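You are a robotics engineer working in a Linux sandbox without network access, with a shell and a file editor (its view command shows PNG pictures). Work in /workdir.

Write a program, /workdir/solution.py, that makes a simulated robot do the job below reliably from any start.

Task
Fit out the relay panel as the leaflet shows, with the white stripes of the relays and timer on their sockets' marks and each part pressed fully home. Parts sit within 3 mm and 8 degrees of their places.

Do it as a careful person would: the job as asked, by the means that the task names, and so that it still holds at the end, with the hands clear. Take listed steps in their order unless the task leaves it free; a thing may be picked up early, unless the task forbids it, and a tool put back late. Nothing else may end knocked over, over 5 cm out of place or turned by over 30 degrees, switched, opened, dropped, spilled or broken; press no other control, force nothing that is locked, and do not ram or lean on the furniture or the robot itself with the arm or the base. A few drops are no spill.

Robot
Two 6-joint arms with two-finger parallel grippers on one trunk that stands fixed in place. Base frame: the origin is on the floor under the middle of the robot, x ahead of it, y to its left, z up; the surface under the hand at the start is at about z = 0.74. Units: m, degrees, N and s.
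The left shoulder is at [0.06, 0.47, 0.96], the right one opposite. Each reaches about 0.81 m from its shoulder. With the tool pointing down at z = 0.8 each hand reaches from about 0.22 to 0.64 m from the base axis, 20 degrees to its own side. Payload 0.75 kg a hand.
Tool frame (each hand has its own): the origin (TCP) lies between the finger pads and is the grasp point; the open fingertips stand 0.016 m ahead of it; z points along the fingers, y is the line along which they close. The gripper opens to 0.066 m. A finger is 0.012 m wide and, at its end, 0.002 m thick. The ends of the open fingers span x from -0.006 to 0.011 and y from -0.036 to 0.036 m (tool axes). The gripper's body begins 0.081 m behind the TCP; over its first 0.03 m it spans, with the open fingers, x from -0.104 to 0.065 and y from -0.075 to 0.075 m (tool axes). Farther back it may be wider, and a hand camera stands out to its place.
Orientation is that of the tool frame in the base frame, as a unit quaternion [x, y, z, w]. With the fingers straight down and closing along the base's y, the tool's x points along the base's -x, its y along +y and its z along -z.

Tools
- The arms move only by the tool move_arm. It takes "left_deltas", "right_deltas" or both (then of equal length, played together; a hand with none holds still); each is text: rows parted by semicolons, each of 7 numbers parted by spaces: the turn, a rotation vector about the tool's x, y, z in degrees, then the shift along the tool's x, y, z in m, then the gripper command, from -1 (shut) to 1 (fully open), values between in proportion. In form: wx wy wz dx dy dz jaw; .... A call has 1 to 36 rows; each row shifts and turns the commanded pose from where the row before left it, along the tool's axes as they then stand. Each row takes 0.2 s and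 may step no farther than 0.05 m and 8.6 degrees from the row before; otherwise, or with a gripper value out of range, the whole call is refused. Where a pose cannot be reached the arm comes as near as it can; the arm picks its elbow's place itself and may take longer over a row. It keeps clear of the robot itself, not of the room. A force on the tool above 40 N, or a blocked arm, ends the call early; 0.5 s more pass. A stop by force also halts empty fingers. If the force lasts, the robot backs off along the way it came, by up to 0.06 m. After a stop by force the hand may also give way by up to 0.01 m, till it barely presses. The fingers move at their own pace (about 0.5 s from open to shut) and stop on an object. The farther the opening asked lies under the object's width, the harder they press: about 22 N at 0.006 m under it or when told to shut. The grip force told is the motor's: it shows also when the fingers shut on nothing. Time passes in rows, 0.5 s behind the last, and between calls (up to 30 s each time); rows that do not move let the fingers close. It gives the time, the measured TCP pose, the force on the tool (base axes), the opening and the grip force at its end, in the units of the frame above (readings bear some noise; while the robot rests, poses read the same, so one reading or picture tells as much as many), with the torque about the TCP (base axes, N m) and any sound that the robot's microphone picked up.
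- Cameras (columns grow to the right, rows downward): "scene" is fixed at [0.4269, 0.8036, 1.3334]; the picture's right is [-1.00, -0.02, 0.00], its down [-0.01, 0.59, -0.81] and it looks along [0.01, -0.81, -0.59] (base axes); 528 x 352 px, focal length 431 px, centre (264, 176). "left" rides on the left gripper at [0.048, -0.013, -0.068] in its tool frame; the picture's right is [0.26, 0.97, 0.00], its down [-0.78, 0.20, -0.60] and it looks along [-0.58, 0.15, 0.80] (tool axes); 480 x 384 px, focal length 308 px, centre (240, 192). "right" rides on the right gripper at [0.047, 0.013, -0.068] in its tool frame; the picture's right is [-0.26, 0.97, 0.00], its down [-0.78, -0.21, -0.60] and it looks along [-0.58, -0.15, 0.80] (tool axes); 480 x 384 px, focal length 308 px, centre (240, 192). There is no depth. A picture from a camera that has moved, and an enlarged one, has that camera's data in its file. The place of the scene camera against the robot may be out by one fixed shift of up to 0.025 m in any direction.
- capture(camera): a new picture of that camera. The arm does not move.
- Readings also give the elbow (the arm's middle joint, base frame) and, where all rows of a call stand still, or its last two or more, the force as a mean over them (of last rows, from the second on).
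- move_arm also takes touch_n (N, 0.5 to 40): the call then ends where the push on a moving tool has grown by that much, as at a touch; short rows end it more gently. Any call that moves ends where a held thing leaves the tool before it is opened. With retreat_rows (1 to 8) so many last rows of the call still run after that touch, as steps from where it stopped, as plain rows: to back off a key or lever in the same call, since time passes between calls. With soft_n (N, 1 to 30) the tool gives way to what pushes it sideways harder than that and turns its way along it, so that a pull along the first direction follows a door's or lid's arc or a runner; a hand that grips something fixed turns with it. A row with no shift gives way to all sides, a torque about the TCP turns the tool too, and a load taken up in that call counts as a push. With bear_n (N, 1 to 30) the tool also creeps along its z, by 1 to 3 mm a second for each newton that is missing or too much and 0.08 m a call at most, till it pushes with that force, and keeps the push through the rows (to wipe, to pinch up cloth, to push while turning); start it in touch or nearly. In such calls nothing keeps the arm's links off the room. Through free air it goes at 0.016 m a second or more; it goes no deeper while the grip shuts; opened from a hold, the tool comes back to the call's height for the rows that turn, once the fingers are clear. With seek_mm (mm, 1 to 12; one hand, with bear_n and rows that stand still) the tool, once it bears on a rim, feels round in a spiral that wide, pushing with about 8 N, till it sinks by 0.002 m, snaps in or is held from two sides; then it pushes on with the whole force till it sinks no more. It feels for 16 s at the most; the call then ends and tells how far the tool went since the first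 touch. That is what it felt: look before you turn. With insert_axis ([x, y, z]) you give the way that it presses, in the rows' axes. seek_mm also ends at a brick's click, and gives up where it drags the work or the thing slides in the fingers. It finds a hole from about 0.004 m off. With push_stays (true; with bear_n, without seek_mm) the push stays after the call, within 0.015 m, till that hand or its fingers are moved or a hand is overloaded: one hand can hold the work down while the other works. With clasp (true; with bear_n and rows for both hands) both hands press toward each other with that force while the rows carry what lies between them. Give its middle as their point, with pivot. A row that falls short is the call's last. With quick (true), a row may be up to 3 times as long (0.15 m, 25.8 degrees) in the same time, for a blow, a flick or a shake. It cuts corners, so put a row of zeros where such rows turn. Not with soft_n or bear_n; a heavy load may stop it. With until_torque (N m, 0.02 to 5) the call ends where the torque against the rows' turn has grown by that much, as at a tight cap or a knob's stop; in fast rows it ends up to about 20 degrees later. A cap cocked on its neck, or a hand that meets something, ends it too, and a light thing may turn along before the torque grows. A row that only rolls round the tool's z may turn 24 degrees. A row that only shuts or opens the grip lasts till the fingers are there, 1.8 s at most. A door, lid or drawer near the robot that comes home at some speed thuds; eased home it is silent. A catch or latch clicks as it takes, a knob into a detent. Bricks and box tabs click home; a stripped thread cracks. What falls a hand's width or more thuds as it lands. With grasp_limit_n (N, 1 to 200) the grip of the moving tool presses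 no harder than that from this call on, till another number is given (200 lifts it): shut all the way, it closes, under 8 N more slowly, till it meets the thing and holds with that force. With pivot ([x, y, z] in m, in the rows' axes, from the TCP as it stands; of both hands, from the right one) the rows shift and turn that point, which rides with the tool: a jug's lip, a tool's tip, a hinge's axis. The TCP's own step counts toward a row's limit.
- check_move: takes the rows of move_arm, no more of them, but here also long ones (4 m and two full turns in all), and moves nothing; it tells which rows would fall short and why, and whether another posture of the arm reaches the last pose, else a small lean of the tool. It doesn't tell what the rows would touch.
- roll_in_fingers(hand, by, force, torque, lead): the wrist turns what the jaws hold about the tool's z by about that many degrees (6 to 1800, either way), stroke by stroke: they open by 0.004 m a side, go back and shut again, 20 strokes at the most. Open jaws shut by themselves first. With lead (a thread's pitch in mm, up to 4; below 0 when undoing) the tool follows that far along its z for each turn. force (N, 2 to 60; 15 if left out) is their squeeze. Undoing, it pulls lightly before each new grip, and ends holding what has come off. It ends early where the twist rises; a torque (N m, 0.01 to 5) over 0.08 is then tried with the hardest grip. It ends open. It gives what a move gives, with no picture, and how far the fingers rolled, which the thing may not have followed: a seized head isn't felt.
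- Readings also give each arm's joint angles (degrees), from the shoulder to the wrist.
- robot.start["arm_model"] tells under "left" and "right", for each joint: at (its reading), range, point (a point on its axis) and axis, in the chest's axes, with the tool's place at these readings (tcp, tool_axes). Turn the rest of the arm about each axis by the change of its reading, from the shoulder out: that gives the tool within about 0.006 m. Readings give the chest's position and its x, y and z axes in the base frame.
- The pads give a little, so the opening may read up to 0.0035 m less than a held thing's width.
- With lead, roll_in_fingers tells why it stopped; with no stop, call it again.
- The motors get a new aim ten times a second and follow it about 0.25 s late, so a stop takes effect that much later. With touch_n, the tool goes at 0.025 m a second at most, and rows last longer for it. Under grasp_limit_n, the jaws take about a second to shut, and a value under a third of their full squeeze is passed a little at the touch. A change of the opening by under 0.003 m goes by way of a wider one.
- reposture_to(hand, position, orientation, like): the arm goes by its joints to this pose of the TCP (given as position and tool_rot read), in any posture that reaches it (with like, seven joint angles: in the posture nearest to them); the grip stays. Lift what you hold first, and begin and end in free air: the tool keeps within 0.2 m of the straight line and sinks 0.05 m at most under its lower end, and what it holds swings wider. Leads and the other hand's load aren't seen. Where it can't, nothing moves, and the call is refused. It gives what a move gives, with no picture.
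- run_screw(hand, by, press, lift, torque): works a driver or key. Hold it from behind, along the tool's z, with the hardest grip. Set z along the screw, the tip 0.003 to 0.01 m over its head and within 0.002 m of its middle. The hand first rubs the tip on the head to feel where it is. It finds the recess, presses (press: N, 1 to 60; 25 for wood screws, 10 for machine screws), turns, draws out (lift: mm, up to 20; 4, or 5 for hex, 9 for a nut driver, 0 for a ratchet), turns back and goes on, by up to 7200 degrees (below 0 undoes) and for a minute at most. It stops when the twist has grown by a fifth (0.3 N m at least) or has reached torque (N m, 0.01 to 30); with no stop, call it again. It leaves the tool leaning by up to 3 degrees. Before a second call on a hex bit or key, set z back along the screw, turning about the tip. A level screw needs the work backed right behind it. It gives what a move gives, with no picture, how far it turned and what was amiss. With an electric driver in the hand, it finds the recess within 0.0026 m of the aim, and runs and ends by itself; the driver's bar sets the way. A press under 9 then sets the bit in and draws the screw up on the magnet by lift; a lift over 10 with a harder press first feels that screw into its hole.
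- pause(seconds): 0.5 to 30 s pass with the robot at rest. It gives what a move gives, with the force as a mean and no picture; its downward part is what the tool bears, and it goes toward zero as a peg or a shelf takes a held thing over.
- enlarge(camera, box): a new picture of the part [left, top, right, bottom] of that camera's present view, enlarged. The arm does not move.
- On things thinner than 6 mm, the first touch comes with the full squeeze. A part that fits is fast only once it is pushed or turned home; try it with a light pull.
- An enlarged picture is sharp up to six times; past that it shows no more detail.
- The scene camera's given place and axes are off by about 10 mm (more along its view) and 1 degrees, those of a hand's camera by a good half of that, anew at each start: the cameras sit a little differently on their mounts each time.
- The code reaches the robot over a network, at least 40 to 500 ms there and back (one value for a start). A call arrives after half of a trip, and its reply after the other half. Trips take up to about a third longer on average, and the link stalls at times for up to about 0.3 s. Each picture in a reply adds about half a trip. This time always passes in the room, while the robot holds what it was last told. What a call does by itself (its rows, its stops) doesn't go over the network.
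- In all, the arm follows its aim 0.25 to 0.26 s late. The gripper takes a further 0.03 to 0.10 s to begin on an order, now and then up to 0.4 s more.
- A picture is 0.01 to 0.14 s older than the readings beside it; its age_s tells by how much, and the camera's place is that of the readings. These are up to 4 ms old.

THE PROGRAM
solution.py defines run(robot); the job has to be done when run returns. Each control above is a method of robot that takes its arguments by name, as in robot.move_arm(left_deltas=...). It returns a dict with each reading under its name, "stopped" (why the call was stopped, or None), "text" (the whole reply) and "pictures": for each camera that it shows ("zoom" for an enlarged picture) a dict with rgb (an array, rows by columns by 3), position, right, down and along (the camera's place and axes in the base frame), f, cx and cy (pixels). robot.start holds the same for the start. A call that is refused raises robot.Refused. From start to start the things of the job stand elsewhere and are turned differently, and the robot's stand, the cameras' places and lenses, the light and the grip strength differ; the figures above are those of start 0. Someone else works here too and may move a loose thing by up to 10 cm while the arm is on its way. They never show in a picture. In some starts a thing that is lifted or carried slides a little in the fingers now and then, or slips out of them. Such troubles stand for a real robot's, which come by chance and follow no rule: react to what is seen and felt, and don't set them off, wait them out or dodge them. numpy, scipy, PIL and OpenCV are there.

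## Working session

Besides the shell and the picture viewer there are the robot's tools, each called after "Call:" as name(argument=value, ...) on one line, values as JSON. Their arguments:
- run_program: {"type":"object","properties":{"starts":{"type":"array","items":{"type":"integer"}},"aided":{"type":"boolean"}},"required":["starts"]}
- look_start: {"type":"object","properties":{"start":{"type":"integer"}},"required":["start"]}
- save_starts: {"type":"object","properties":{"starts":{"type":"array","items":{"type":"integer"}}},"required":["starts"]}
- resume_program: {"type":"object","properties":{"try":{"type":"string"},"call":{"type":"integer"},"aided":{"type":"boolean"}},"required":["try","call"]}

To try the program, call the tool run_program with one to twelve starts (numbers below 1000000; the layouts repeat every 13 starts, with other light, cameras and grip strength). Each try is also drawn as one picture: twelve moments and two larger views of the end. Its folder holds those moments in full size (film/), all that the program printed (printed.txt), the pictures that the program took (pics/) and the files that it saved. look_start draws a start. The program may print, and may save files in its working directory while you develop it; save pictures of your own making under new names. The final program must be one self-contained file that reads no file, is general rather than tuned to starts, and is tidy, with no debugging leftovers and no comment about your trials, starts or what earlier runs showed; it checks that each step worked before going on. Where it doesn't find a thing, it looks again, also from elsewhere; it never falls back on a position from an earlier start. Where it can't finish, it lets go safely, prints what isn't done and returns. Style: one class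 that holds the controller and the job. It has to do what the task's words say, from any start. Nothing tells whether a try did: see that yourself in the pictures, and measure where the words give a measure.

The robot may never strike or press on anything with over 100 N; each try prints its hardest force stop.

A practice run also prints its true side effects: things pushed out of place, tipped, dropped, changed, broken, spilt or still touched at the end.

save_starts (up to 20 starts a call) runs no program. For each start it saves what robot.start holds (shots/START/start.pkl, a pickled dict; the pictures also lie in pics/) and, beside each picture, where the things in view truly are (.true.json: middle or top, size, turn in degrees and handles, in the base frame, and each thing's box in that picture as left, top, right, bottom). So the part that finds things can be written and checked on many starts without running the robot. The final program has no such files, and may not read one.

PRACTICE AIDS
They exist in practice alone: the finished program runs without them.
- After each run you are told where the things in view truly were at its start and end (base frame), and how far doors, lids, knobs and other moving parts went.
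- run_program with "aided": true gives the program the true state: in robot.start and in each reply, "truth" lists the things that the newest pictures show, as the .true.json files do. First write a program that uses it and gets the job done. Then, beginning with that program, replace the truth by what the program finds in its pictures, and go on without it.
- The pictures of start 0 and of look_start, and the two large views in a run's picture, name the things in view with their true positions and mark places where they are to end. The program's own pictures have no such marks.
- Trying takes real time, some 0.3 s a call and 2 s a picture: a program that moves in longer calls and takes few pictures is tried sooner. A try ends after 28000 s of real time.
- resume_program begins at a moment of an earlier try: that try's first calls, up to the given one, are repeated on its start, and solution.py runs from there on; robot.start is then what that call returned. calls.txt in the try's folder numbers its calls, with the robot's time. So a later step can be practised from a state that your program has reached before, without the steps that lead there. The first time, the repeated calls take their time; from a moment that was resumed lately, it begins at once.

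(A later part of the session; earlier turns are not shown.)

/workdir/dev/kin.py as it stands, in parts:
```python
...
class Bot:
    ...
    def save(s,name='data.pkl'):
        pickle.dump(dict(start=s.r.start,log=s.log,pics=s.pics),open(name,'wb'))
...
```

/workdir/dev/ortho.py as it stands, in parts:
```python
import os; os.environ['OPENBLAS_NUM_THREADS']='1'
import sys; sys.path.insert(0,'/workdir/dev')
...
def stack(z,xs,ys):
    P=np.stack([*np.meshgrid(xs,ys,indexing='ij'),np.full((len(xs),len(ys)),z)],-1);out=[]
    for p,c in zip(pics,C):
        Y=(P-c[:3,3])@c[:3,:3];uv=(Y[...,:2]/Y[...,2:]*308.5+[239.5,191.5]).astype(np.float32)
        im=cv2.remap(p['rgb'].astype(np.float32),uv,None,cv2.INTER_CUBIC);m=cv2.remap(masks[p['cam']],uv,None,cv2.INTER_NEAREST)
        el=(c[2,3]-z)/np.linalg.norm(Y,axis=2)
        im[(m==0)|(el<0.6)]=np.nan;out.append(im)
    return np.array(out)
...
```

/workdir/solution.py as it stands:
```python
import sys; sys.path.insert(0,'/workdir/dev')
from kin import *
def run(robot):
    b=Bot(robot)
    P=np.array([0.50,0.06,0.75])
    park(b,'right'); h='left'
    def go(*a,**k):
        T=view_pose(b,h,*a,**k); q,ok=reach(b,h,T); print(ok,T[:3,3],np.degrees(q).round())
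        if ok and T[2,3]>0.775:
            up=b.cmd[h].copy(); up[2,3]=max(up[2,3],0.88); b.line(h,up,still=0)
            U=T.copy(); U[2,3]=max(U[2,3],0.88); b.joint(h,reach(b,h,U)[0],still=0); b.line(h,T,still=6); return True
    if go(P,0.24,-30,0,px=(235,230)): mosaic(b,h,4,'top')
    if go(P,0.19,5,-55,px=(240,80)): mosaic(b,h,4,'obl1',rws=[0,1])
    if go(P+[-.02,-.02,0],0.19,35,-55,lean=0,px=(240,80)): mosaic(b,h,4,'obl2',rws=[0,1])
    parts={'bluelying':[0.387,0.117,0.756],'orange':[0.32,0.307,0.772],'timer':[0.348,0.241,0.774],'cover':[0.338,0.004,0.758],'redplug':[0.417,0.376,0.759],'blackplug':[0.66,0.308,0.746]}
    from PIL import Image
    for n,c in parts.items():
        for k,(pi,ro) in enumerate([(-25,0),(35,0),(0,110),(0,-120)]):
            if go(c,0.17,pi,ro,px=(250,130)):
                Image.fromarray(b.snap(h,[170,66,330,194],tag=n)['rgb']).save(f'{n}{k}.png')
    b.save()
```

View /workdir/view/a.png

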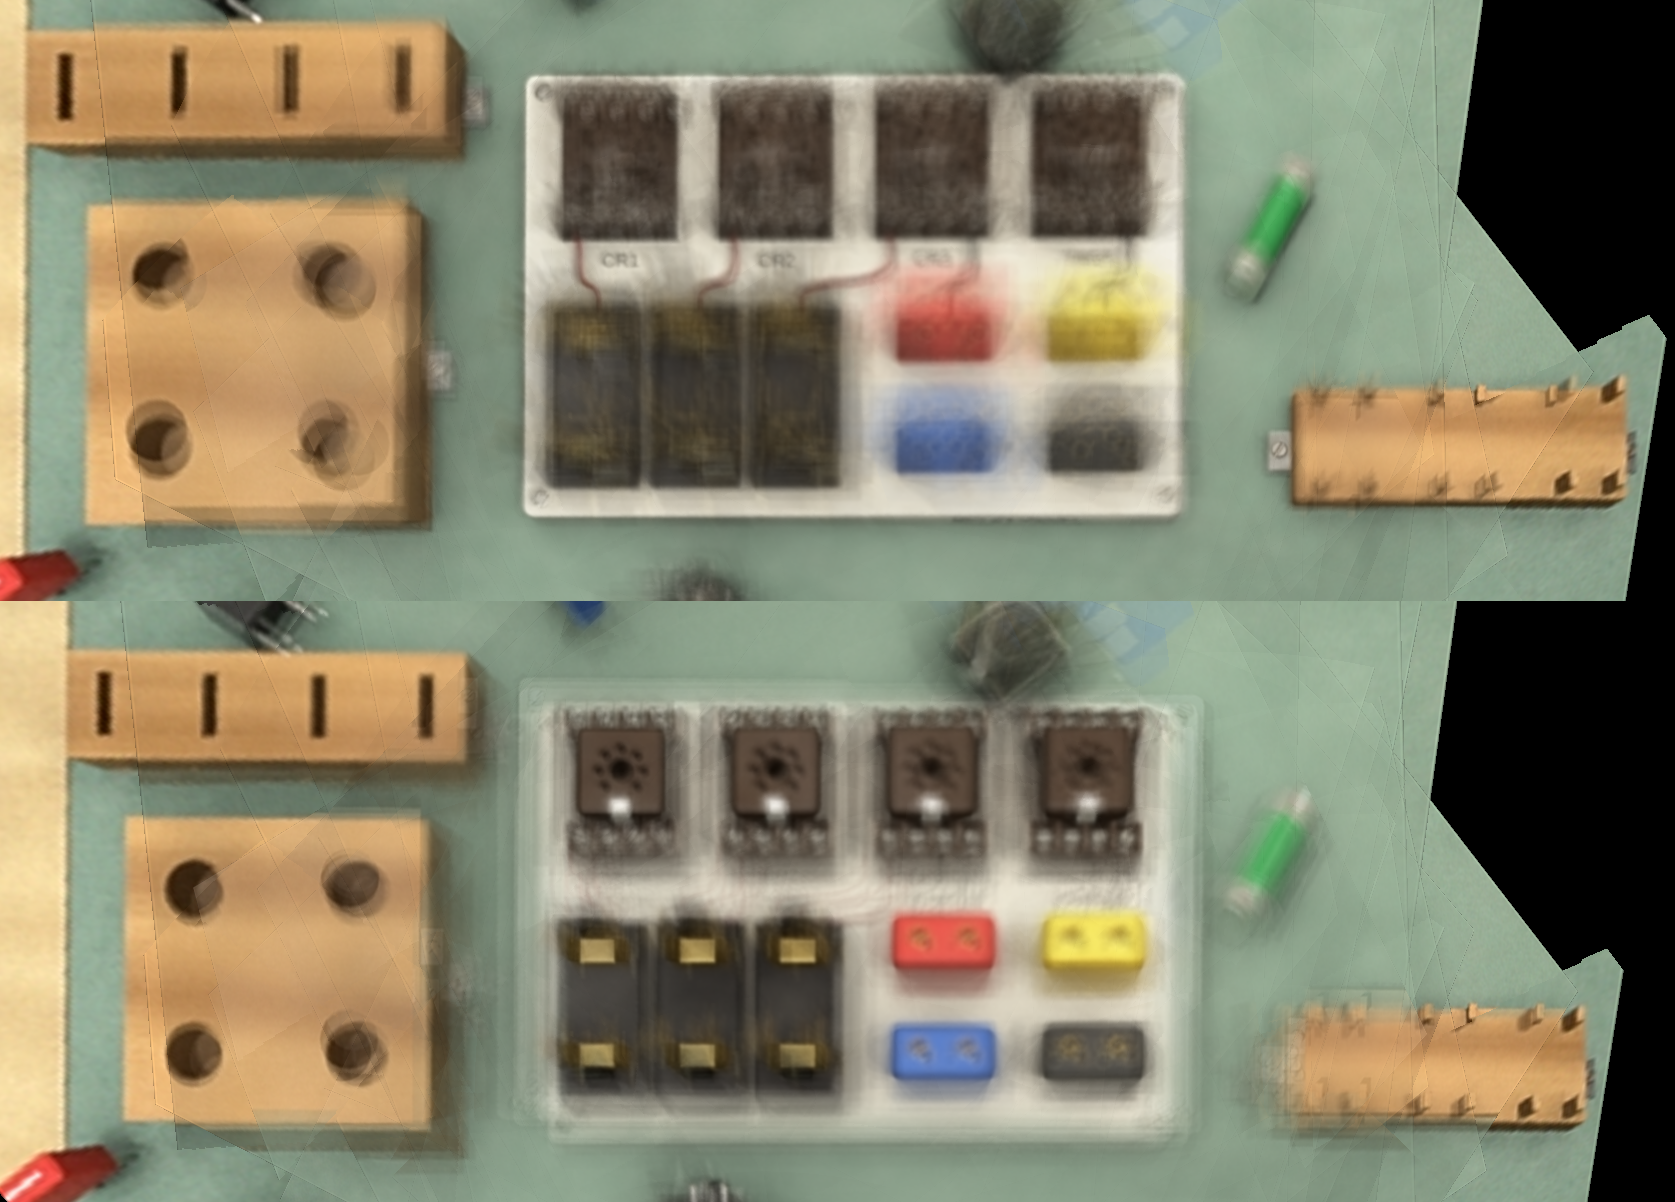

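```bash
cd /workdir
mkdir -p src; cat > src/a_geom.py <<'E'
"""Fits out the relay panel: fuses, fuse covers, link plugs, then relays and timer.

Things are found by fitting simple solid models to the hand cameras' pictures.
The panel itself serves as the target on which the arms are calibrated.
Lengths are in metres, but the models are written in millimetres.
"""
import cv2
import numpy as np
from scipy.spatial.transform import Rotation

MM = 0.001
TABLE = 0.74
UP = np.array([0.0, 0.0, 1.0])


# ---------------------------------------------------------------- poses

def pose(rot=np.eye(3), at=(0, 0, 0)):
    """4 x 4 pose; takes stacks of rotations and places as well."""
    rot, at = np.asarray(rot, float), np.asarray(at, float)
    out = np.zeros(np.broadcast_shapes(rot.shape[:-2], at.shape[:-1]) + (4, 4))
    out[..., :3, :3], out[..., :3, 3], out[..., 3, 3] = rot, at, 1
    return out


def shift(x=0.0, y=0.0, z=0.0):
    return pose(at=np.stack(np.broadcast_arrays(x, y, z), -1))


def spin(vector):
    vector = np.asarray(vector, float)
    return Rotation.from_rotvec(vector.reshape(-1, 3)).as_matrix().reshape(vector.shape + (3,))


def turn(axis, degrees):
    return pose(spin(np.radians(degrees)[..., None] * np.eye(3)["xyz".index(axis)]))


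def rotvec(rot):
    return Rotation.from_matrix(rot[..., :3, :3]).as_rotvec()


def inverse(frame):
    rot = np.swapaxes(frame[..., :3, :3], -1, -2)
    return pose(rot, -(rot @ frame[..., :3, 3:])[..., 0])


def apply(frame, points):
    return points @ np.swapaxes(frame[..., :3, :3], -1, -2) + frame[..., None, :3, 3]


def nudge(step):
    """The small motion given by a shift and a rotation vector."""
    return pose(spin(step[..., 3:]), step[..., :3])


def offset(a, b):
    """The step that nudges pose a into pose b, in a's axes."""
    between = inverse(a) @ b
    return np.concatenate([between[..., :3, 3], rotvec(between)], -1)


def norm(vectors):
    return np.linalg.norm(vectors, axis=-1)


def unit(vectors):
    return vectors / np.maximum(norm(vectors), 1e-12)[..., None]


def stiffness(mm, degrees):
    """Information matrix of a pose known to so many millimetres and degrees."""
    return np.diag(np.r_[np.broadcast_to(mm, 3) * MM, np.radians(np.broadcast_to(degrees, 3))] ** -2.0)


# ---------------------------------------------------------------- solid models

def prism(outline, z0, z1, colour, frame=np.eye(4)):
    """Convex solid: the rings of corners at its two ends, and its colour."""
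    rings = [np.c_[outline, np.full(len(outline), z)] * MM for z in (z0, z1)]
    return apply(frame, np.array(rings)), colour


def block(x, y, long, wide, z0, z1, colour, radius=0.0):
    steps = (0, 45, 90) if radius else (0,)
    outline = [(x + sx * (long / 2 - radius) + radius * np.cos(np.radians(90 * k + a)),
                y + sy * (wide / 2 - radius) + radius * np.sin(np.radians(90 * k + a)))
               for k, (sx, sy) in enumerate(((1, 1), (-1, 1), (-1, -1), (1, -1))) for a in steps]
    return prism(outline, z0, z1, colour)


def rod(x, y, radius, z0, z1, colour, frame=np.eye(4), sides=16):
    angles = np.arange(sides) * 2 * np.pi / sides
    return prism(np.c_[x + radius * np.cos(angles), y + radius * np.sin(angles)], z0, z1, colour, frame)


def facets(rings):
    """Normals of a solid's sides and two ends, and a point on each."""
    low, high = rings
    sides = unit(np.cross(np.roll(low, -1, 0) - high, np.roll(high, -1, 0) - low))
    ends = [unit(np.cross(ring, np.roll(ring, -1, 0)).sum(0)) for ring in (low[::-1], high)]
    return np.vstack([sides, ends]), np.vstack([low, low[:1], high[:1]])


def edges_of(rings):
    """Both ends of each edge and the normals of the two faces that meet in it.

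    A solid thinner than 0.3 mm is a print on a surface: it has its outline only.
    """
    low, high = rings
    normals = facets(rings)[0]
    sides, bottom, top = normals[:-2], normals[[-2] * len(low)], normals[[-1] * len(low)]
    if norm(high[0] - low[0]) < 0.3 * MM:
        return np.stack([high, np.roll(high, -1, 0), top, top], 1)
    return np.concatenate([np.stack([high, np.roll(high, -1, 0), top, sides], 1),
                           np.stack([low, np.roll(low, -1, 0), bottom, sides], 1),
                           np.stack([low, high, sides, np.roll(sides, 1, 0)], 1)])


def make_model(solids, spacing):
    """Samples the edges and faces of the solids about every `spacing` mm."""
    spacing *= MM
    random = np.random.default_rng(0)
    edges = np.concatenate([edges_of(rings) for rings, _ in solids])
    lengths = norm(edges[:, 1] - edges[:, 0])
    ends = np.cumsum(lengths)
    along = np.arange(spacing / 2, ends[-1], spacing)
    index = np.searchsorted(ends, along)
    share = (ends[index] - along) / lengths[index]
    a, b, first, second = edges[index].transpose(1, 0, 2)
    bend = (first * second).sum(1)
    spots, spot_normals, colours, hulls = [], [], [], []
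    for rings, colour in solids:
        low, high = rings
        normals, anchors = facets(rings)
        if norm(high[0] - low[0]) >= 0.3 * MM or len(low) == 4:
            hulls.append((normals, (normals * anchors).sum(1)))
        faces = [np.array([low[k - 1], low[k], high[k], high[k - 1]]) for k in np.roll(range(len(low)), -1)]
        for face, normal in zip(faces + [low, high], normals):
            for p, q in zip(face[1:-1] - face[0], face[2:] - face[0]):
                count = int(norm(np.cross(p, q)) / 2 / (2 * spacing) ** 2 + random.random())
                mix = (random.random(2) + np.arange(count)[:, None] * [0.7549, 0.5698]) % 1
                mix = np.where(mix.sum(1, keepdims=True) > 1, 1 - mix, mix)
                spots += list(face[0] + mix @ [p, q])
                spot_normals += [normal] * count
                colours += [colour] * count
    corners = np.concatenate([rings.reshape(-1, 3) for rings, _ in solids])
    return {"points": b + (a - b) * share[:, None], "tangents": unit(b - a), "normals": (first, second),
            "crease": (bend < 0.5) | (bend > 0.9999), "hulls": hulls, "corners": corners,
            "index": index, "share": share,
            "spots": np.array(spots), "spot_normals": np.array(spot_normals), "colours": np.array(colours)}


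def hidden(model, eye, points, skin=-0.05 * MM):
    """Which of the points the model hides from the eye; all in the model's frame."""
    out = np.zeros(len(points), bool)
    rays = eye - points
    for normals, levels in model["hulls"]:
        rate = normals @ rays.T
        when = ((levels + skin)[:, None] - normals @ points.T) / np.where(np.abs(rate) < 1e-9, 1e-9, rate)
        enters = np.where(rate <= -1e-9, when, 0).max(0)
        leaves = np.where(rate > -1e-9, when, 1).min(0)
        out |= leaves > enters
    return out


def visible_edges(model, eye):
    rays = eye - model["points"]
    first, second = ((normal * rays).sum(1) > 0 for normal in model["normals"])
    index = np.flatnonzero((first ^ second) | (first & second & model["crease"]))
    return index[~hidden(model, eye, model["points"][index])]
E
cat > dev/edge0.py <<'E'
import os; os.environ['OPENBLAS_NUM_THREADS']='1'
import pickle,sys,time
from PIL import Image
exec(open('/workdir/src/a_geom.py').read())
np.set_printoptions(precision=2,suppress=True,linewidth=170)
def project(view,Y): return Y[...,:2]/Y[...,2:]*view['f']+view['c']
def mkview(p,cam,mask=None):
    return dict(rgb=p['rgb'],img=cv2.GaussianBlur(p['rgb'].astype(np.float32),(0,0),0.6),f=p['f'],c=np.array([p['cx'],p['cy']])-0.5,cam=cam,mask=mask)
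def find_edges(model,T,view,reach):
    M=inverse(view['cam'])@T
    idx=visible_edges(model,inverse(M)[:3,3])
    Y=apply(M,model['points'][idx]);uv=project(view,Y)
    d=project(view,Y+model['tangents'][idx]@M[:3,:3].T*1e-4)-uv
    H,W=view['rgb'].shape[:2]
    ok=(Y[:,2]>0.02)&(uv>3).all(1)&(uv<[W-4,H-4]).all(1)&(norm(d)>0.25e-4*view['f']/Y[:,2])
    if view['mask'] is not None: ok[ok]=view['mask'][uv[ok,1].astype(int),uv[ok,0].astype(int)]>0
    idx,uv,t=idx[ok],uv[ok],unit(d[ok]);n=t[:,::-1]*[1,-1]
    if not len(idx): return None
    s=np.arange(-reach-1.5,reach+1.6,0.5)
    prof=sum(cv2.remap(view['img'],(uv[:,None]+s[:,None]*n[:,None]+k*t[:,None]).astype(np.float32),None,cv2.INTER_LINEAR,borderMode=cv2.BORDER_REPLICATE) for k in(-1.2,0,1.2))/3
    g=norm(prof[:,2:]-prof[:,:-2]);a,b,c=g[:,:-2],g[:,1:-1],g[:,2:]
    st=np.where((b>a)&(b>=c),b/(prof[:,2:-2].mean(2)+40),0)
    pos=s[2:-2]+0.25*(c-a)/np.maximum(2*b-a-c,1e-6)
    o=np.argsort(-st,1)[:,:3];st=np.take_along_axis(st,o,1);pos=np.take_along_axis(pos,o,1).clip(-99,99)
    return dict(idx=idx,n=n,at=(uv*n).sum(1)[:,None]+pos,w=st**2/(st**2+0.1**2)*np.sqrt(st/(st[:,:1]+1e-9)))
def resid(P,M,view,e,sig):
    Y=apply(M,P);r=e['at']-(project(view,Y)*e['n']).sum(1)[:,None]
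    w=e['w']*np.exp(-0.5*(r/sig)**2);W=w.sum(1)
    g=np.c_[e['n'],-(e['n']*Y[:,:2]).sum(1)/Y[:,2]]*view['f']/Y[:,2:]@M[:3,:3]
    return (w*r).sum(1)/(W+1e-12),W/(W+0.15),g
def refine(model,T,views,sigs=(4,2,1,0.6),prior=None,T0=None):
    prior=stiffness(30,10) if prior is None else prior;T0=T if T0 is None else T0
    for sig in sigs:
        es=[(v,e) for v in views if (e:=find_edges(model,T,v,2.5*sig))]
        for it in range(4):
            H=prior.copy();b=-prior@offset(T0,T);out=[]
            for v,e in es:
                P=model['points'][e['idx']];r,w,g=resid(P,inverse(v['cam'])@T,v,e,sig)
                J=np.c_[g,np.cross(P,g)];H+=J.T*w@J/sig**2;b+=J.T@(w*r)/sig**2;out.append((e['idx'],r,w,J))
            T=T@nudge(np.linalg.solve(H,b))
    return T,out
def draw(view,items,scale=1,box=None):
    im=cv2.resize(view['rgb'],None,fx=scale,fy=scale,interpolation=cv2.INTER_CUBIC)
    for model,T in items:
        M=inverse(view['cam'])@T;idx=visible_edges(model,inverse(M)[:3,3]);Y=apply(M,model['points'][idx])
        for u,v in (project(view,Y[Y[:,2]>0.01])+0.5)*scale-0.5:
            if abs(u)<1e4 and abs(v)<1e4: cv2.circle(im,(int(u*16),int(v*16)),14,(255,0,255),-1,cv2.LINE_AA,4)
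    if box is not None: im=im[int(box[1]*scale):int(box[3]*scale),int(box[0]*scale):int(box[2]*scale)]
    return im
def fit_params(fn,par,groups,spacing,sigs,fixed=(),lam=2.0):
    """groups: list of [T,views,prior]; one joint step on params with poses marginalised"""
    model=make_model(fn(par),spacing);keys=[k for k in par if k not in fixed]
    def pts(p):
        E=np.concatenate([edges_of(r) for r,_ in fn(p)])[model['index']];return E[:,1]+(E[:,0]-E[:,1])*model['share'][:,None]
    dP=np.stack([(pts({**par,k:par[k]+0.01})-model['points'])/0.01 for k in keys],-1)
    A=np.eye(len(keys))*lam;b=np.zeros(len(keys));stat=[]
    for G in groups:
        z=(G[1][0]['f']/308.5)**0.7
        G[0],out=refine(model,G[0],G[1],[s*z for s in sigs],G[2])
        if not out: continue
        idx,r,w,J=[np.concatenate(x) for x in zip(*out)];w2=w/z**2
        K=np.einsum('ni,nik->nk',J[:,:3],dP[idx]);B=K.T*w2@J
        A+=K.T*w2@K-B@np.linalg.solve(J.T*w2@J+(stiffness(30,10) if G[2] is None else G[2]),B.T);b+=K.T@(w2*r)
        stat.append((w.mean(),np.sqrt((w*r*r).sum()/w.sum())))
    d=np.linalg.solve(A,b)
    for k,x in zip(keys,d): par[k]=round(float(par[k]+1.5*x),2)
    return np.array(stat),np.abs(d).max()
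E
cat > dev/fitpanel.py <<'E'
exec(open('/workdir/dev/edge0.py').read())
def panel(p):
    globals().update(p)
    S=[block(0,0,pl,pw,0,pz,'white',3)]
    for sx in(-1,1):
        for sy in(-1,1): S.append(rod(sx*cx,sy*cy,cr,pz,pz+ch,'steel'))
    for k in range(4):
        y=rp*(1.5-k)
        S+=[block(rx,y,rbl,rbw,pz,rbz,'brown'),block(rx,y,rtl,rtw,rbz,rtz,'brown',1.5),block(rx-mx,y,ml,mw,rtz,rtz+.2,'white'),rod(rx,y,rh,rtz,rtz+.1,'black')]
        for s in(-1,1):
            S.append(block(rx+s*tx,y,tl,tw,rbz,tz,'brown'))
            for j in range(4): S.append(rod(rx+s*sx_,y+sp*(j-1.5),sr,sz,sz+.1,'steel'))
    for k in range(3):
        y=fy-fp*k
        S.append(block(fx,y,fl,fw,pz,fz,'black'))
        for s in(-1,1):
            S.append(block(fx+s*kx,y,kl,kw,fz,kz,'brass'))
            S.append(block(fx+s*ex,y,el,ew,fz,ez,'black'))
            for t in(-1,1): S.append(block(fx+s*kx,y+t*jy,kl,jw,fz,jz,'brass'))
    for x in(x1,x2):
        for y in(y1,y2):
            S.append(block(x,y,ll,lw,pz,lz,'red',2))
            for s in(-1,1): S+=[rod(x,y+s*lp,lr,lz2,lz2+.1,'brass'),rod(x,y+s*lp,lh,lz2,lz2+.1,'black')]
    return S
if __name__=='__main__':
    par=dict(pl=175,pw=262,pz=5,cx=81,cy=124,cr=3.5,ch=1,rp=62,rx=52,rbl=60,rbw=44,rbz=11,rtl=35,rtw=35,rtz=21,mx=14,ml=7,mw=7,rh=4.5,tx=24,tl=11,tw=43,tz=14,sx_=24.5,sp=10.3,sr=3,sz=15.5,
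      fy=103,fp=40,fx=-41,fl=74,fw=35,fz=11,kx=21,kl=9,kw=13,kz=18,ex=28,el=3,ew=12,ez=27,jy=8.5,jw=3,jz=31,x1=-18,x2=-62,y1=-35,y2=-95,ll=21,lw=40,lz=22,lz2=22.3,lp=9.5,lr=3.6,lh=2.3)
    D=pickle.load(open('/workdir/runs/006_start4/data.pkl','rb'));pics=[p for p in D['pics'] if p['tag']=='v']
    C,X=pickle.load(open('/workdir/dev/sfm2.pkl','rb'))
    masks={h:cv2.erode((np.percentile([p['rgb'].max(2) for p in pics if p['cam']==h],80,axis=0)>85).astype(np.uint8),np.ones((9,9))) for h in('left','right')}
    T=shift(.532,.058,.738)
    groups=[[T,[mkview(p,c,masks[p['cam']])],None] for p,c in zip(pics,C)]
    for it in range(12):
        st,d=fit_params(panel,par,groups,2.5,(3,1.5) if it<1 else (1.2,) if it<6 else (0.7,),fixed=('rp',));print(st.mean(0),st[:,0].min(),d)
    print(par)
    pickle.dump((par,[inverse(g[1][0]['cam'])@g[0] for g in groups]),open('/workdir/dev/panel.pkl','wb'))
    m=make_model(panel(par),1.5)
    Image.fromarray(np.hstack([draw(groups[i][1][0],[(m,groups[i][0])],3,(100,0,400,330)) for i in(3,19)])).save('/workdir/view/a.png')
E
time python3 dev/fitpanel.py
```

```text
[0.81 0.82] 0.7839454856490248 1.5646013403969683
[0.8  0.63] 0.7774085018602265 1.0812881604716678
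[0.81 0.62] 0.7859071143412889 0.8806171235563315
[0.81 0.61] 0.7850050119710639 3.039640530435354
[0.78 0.7 ] 0.7142543461390266 13.00974485203622
[0.56 0.96] 0.4900701548548894 4.740734283294661
[0.42 0.7 ] 0.3456896326294531 1.8229806502797137
[0.44 0.7 ] 0.36152489092453416 0.7817110602146573
[0.45 0.68] 0.37976921559692733 2.6971886357621124
[0.45 0.69] 0.37031648235306835 2.2441566614131387
[0.48 0.68] 0.3928542249305207 3.697976896437812
[0.47 0.69] 0.3853090145304039 2.8075215128422992
{'pl': 174.29, 'pw': 261.39, 'pz': 10.41, 'cx': 82.37, 'cy': 124.78, 'cr': 3.22, 'ch': -0.26, 'rp': 62, 'rx': 50.31, 'rbl': 56.9, 'rbw': 46.71, 'rbz': 15.85, 'rtl': 34.76, 'rtw': 33.85, 'rtz': 27.71, 'mx': 14.63, 'ml': 5.64, 'mw': 7.31, 'rh': 4.17, 'tx': 22.9, 'tl': 10.26, 'tw': 47.38, 'tz': 19.63, 'sx_': 22.72, 'sp': 10.79, 'sr': 2.73, 'sz': 21.76, 'fy': 101.84, 'fp': 39.98, 'fx': -41.28, 'fl': 71.89, 'fw': 36.26, 'fz': 19.83, 'kx': 21.48, 'kl': 9.0, 'kw': 14.95, 'kz': 24.0, 'ex': 27.32, 'el': 0.84, 'ew': 12.38, 'ez': 35.87, 'jy': 9.06, 'jw': 2.06, 'jz': 36.01, 'x1': -16.92, 'x2': -61.07, 'y1': -35.97, 'y2': -96.0, 'll': 19.08, 'lw': 39.22, 'lz': 26.62, 'lz2': 27.18, 'lp': 9.26, 'lr': 1.99, 'lh': 1.96}
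real	0m29.753s
user	0m29.138s
sys	0m0.383s
```

View /workdir/view/a.png

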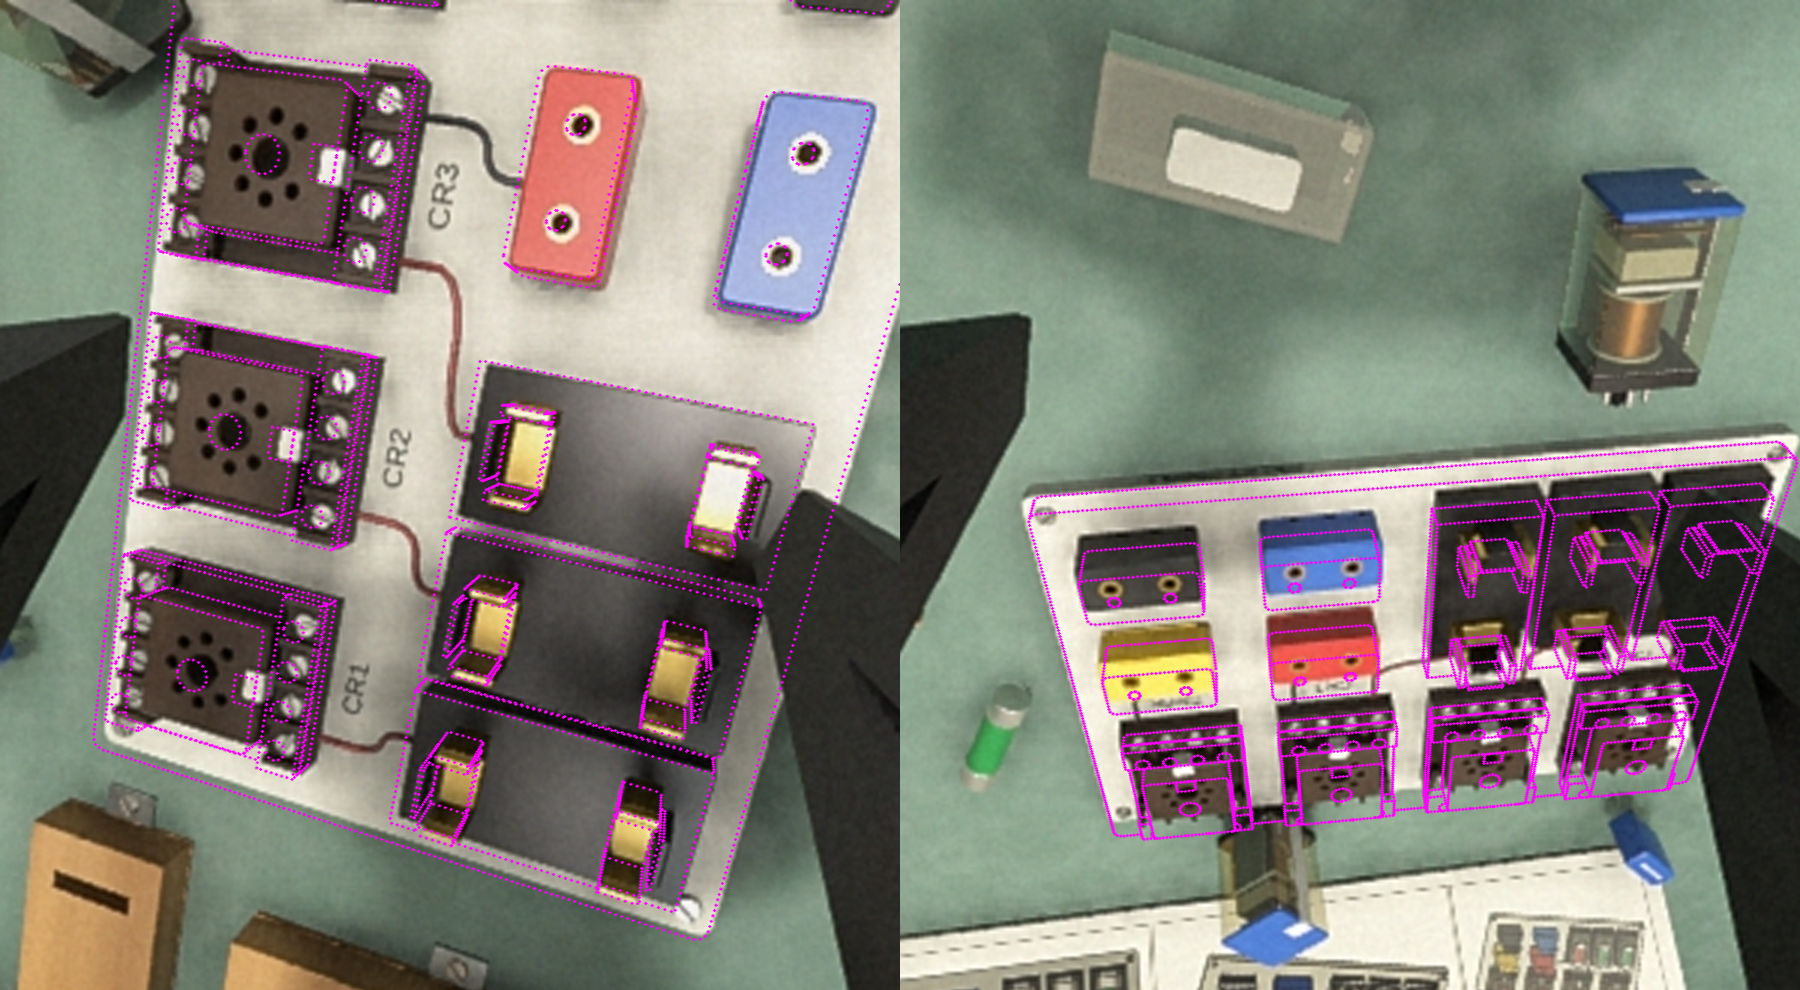

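```bash
cd /workdir; python3 - <<'E'
s=open('dev/edge0.py').read()
s=s.replace("d=np.linalg.solve(A,b)\n","d=np.linalg.solve(A,b).clip(-.4,.4)\n")
open('dev/edge0.py','w').write(s)
s=open('dev/fitpanel.py').read()
s=s.replace("block(0,0,pl,pw,0,pz","block(0,0,pl,pw,p0,pz").replace("par=dict(","par=dict(p0=-0.5,").replace("fixed=('rp',))","fixed=('rp','pz'),lam=10)")
s=s.replace("    print(par)\n","""    E=pickle.load(open('/workdir/runs/007_start17/data.pkl','rb'))
    p=par
    rings=lambda x,y:[(p[x],p[y]+s*p['lp'],p['lz2']) for s in(-1,1)]
    hole=lambda k:[(p['rx'],62*(1.5-k),p['rtz'])]
    for pic,X,U in((E['pics'][0],rings('x1','y2')+rings('x1','y1')+hole(2)+hole(1)+[(p['fx']-p['kx'],p['fy']-80,p['kz'])],[(227,90),(377,147),(679,265),(810,315),(679,661),(1008,765),(1272,130)]),
          (E['pics'][1],rings('x2','y2')+rings('x2','y1')+rings('x1','y2')+rings('x1','y1')+hole(2),[(516,43),(623,101),(862,232),(978,296),(554,286),(642,336),(837,452),(931,505),(871,696)])):
        K=np.array([[1234,0,960],[0,1234,768],[0,0,1.]]);_,r,t=cv2.solvePnP(np.array(X)*MM,np.array(U,float),K,None,flags=cv2.SOLVEPNP_SQPNP)
        m=cv2.resize(cv2.erode(masks['left'],np.ones((25,25))),None,fx=4,fy=4);m[760:]=0
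        for k in(1,2,3): m[384*k-4:384*k+4]=0;m[:,480*k-4:480*k+4]=0
        groups+=[[pose(spin(r[:,0]),t[:,0]),[mkview(pic,np.eye(4),m)]*3,None]]
    for it in range(12):
        st,d=fit_params(panel,par,groups,2,(1.,) if it<3 else (0.6,),fixed=('rp','pz'),lam=10);print(st.mean(0),st[:,0].min(),d)
    print(par)
""").replace("for i in(3,19)])).save","for i in(3,19)])).save('/workdir/view/b.png')\n    m=make_model(panel(par),0.7);Image.fromarray(np.vstack([draw(groups[i][1][0],[(m,groups[i][0])],1,(400,0,1920,768)) for i in(48,49)])).save").replace("range(12):\n        st,d=fit_params(panel,par,groups,2.5","range(7):\n        st,d=fit_params(panel,par,groups,2.5")
open('dev/fitpanel.py','w').write(s)
E
time python3 dev/fitpanel.py | tail -4
```

```text
[0.71 0.47] 0.5949454144111638 0.4
[0.72 0.46] 0.6300818177905196 0.4
[0.71 0.47] 0.5940593097985097 0.4
{'p0': 4.87, 'pl': 176.36, 'pw': 262.47, 'pz': 5, 'cx': 81.5, 'cy': 124.27, 'cr': 3.38, 'ch': 0.43, 'rp': 62, 'rx': 49.94, 'rbl': 57.14, 'rbw': 46.1, 'rbz': 12.47, 'rtl': 34.77, 'rtw': 32.93, 'rtz': 22.16, 'mx': 14.62, 'ml': 5.87, 'mw': 7.63, 'rh': 4.16, 'tx': 22.81, 'tl': 11.02, 'tw': 46.95, 'tz': 15.49, 'sx_': 22.85, 'sp': 11.09, 'sr': 2.89, 'sz': 14.62, 'fy': 102.37, 'fp': 39.98, 'fx': -41.9, 'fl': 71.47, 'fw': 35.66, 'fz': 14.78, 'kx': 21.07, 'kl': 8.82, 'kw': 13.88, 'kz': 19.39, 'ex': 27.86, 'el': 1.62, 'ew': 11.86, 'ez': 32.0, 'jy': 9.29, 'jw': 2.91, 'jz': 32.2, 'x1': -18.01, 'x2': -62.13, 'y1': -35.74, 'y2': -95.97, 'll': 19.76, 'lw': 39.81, 'lz': 21.98, 'lz2': 22.84, 'lp': 9.52, 'lr': 1.94, 'lh': 1.95}
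real	0m49.814s
user	0m49.112s
sys	0m0.518s
```

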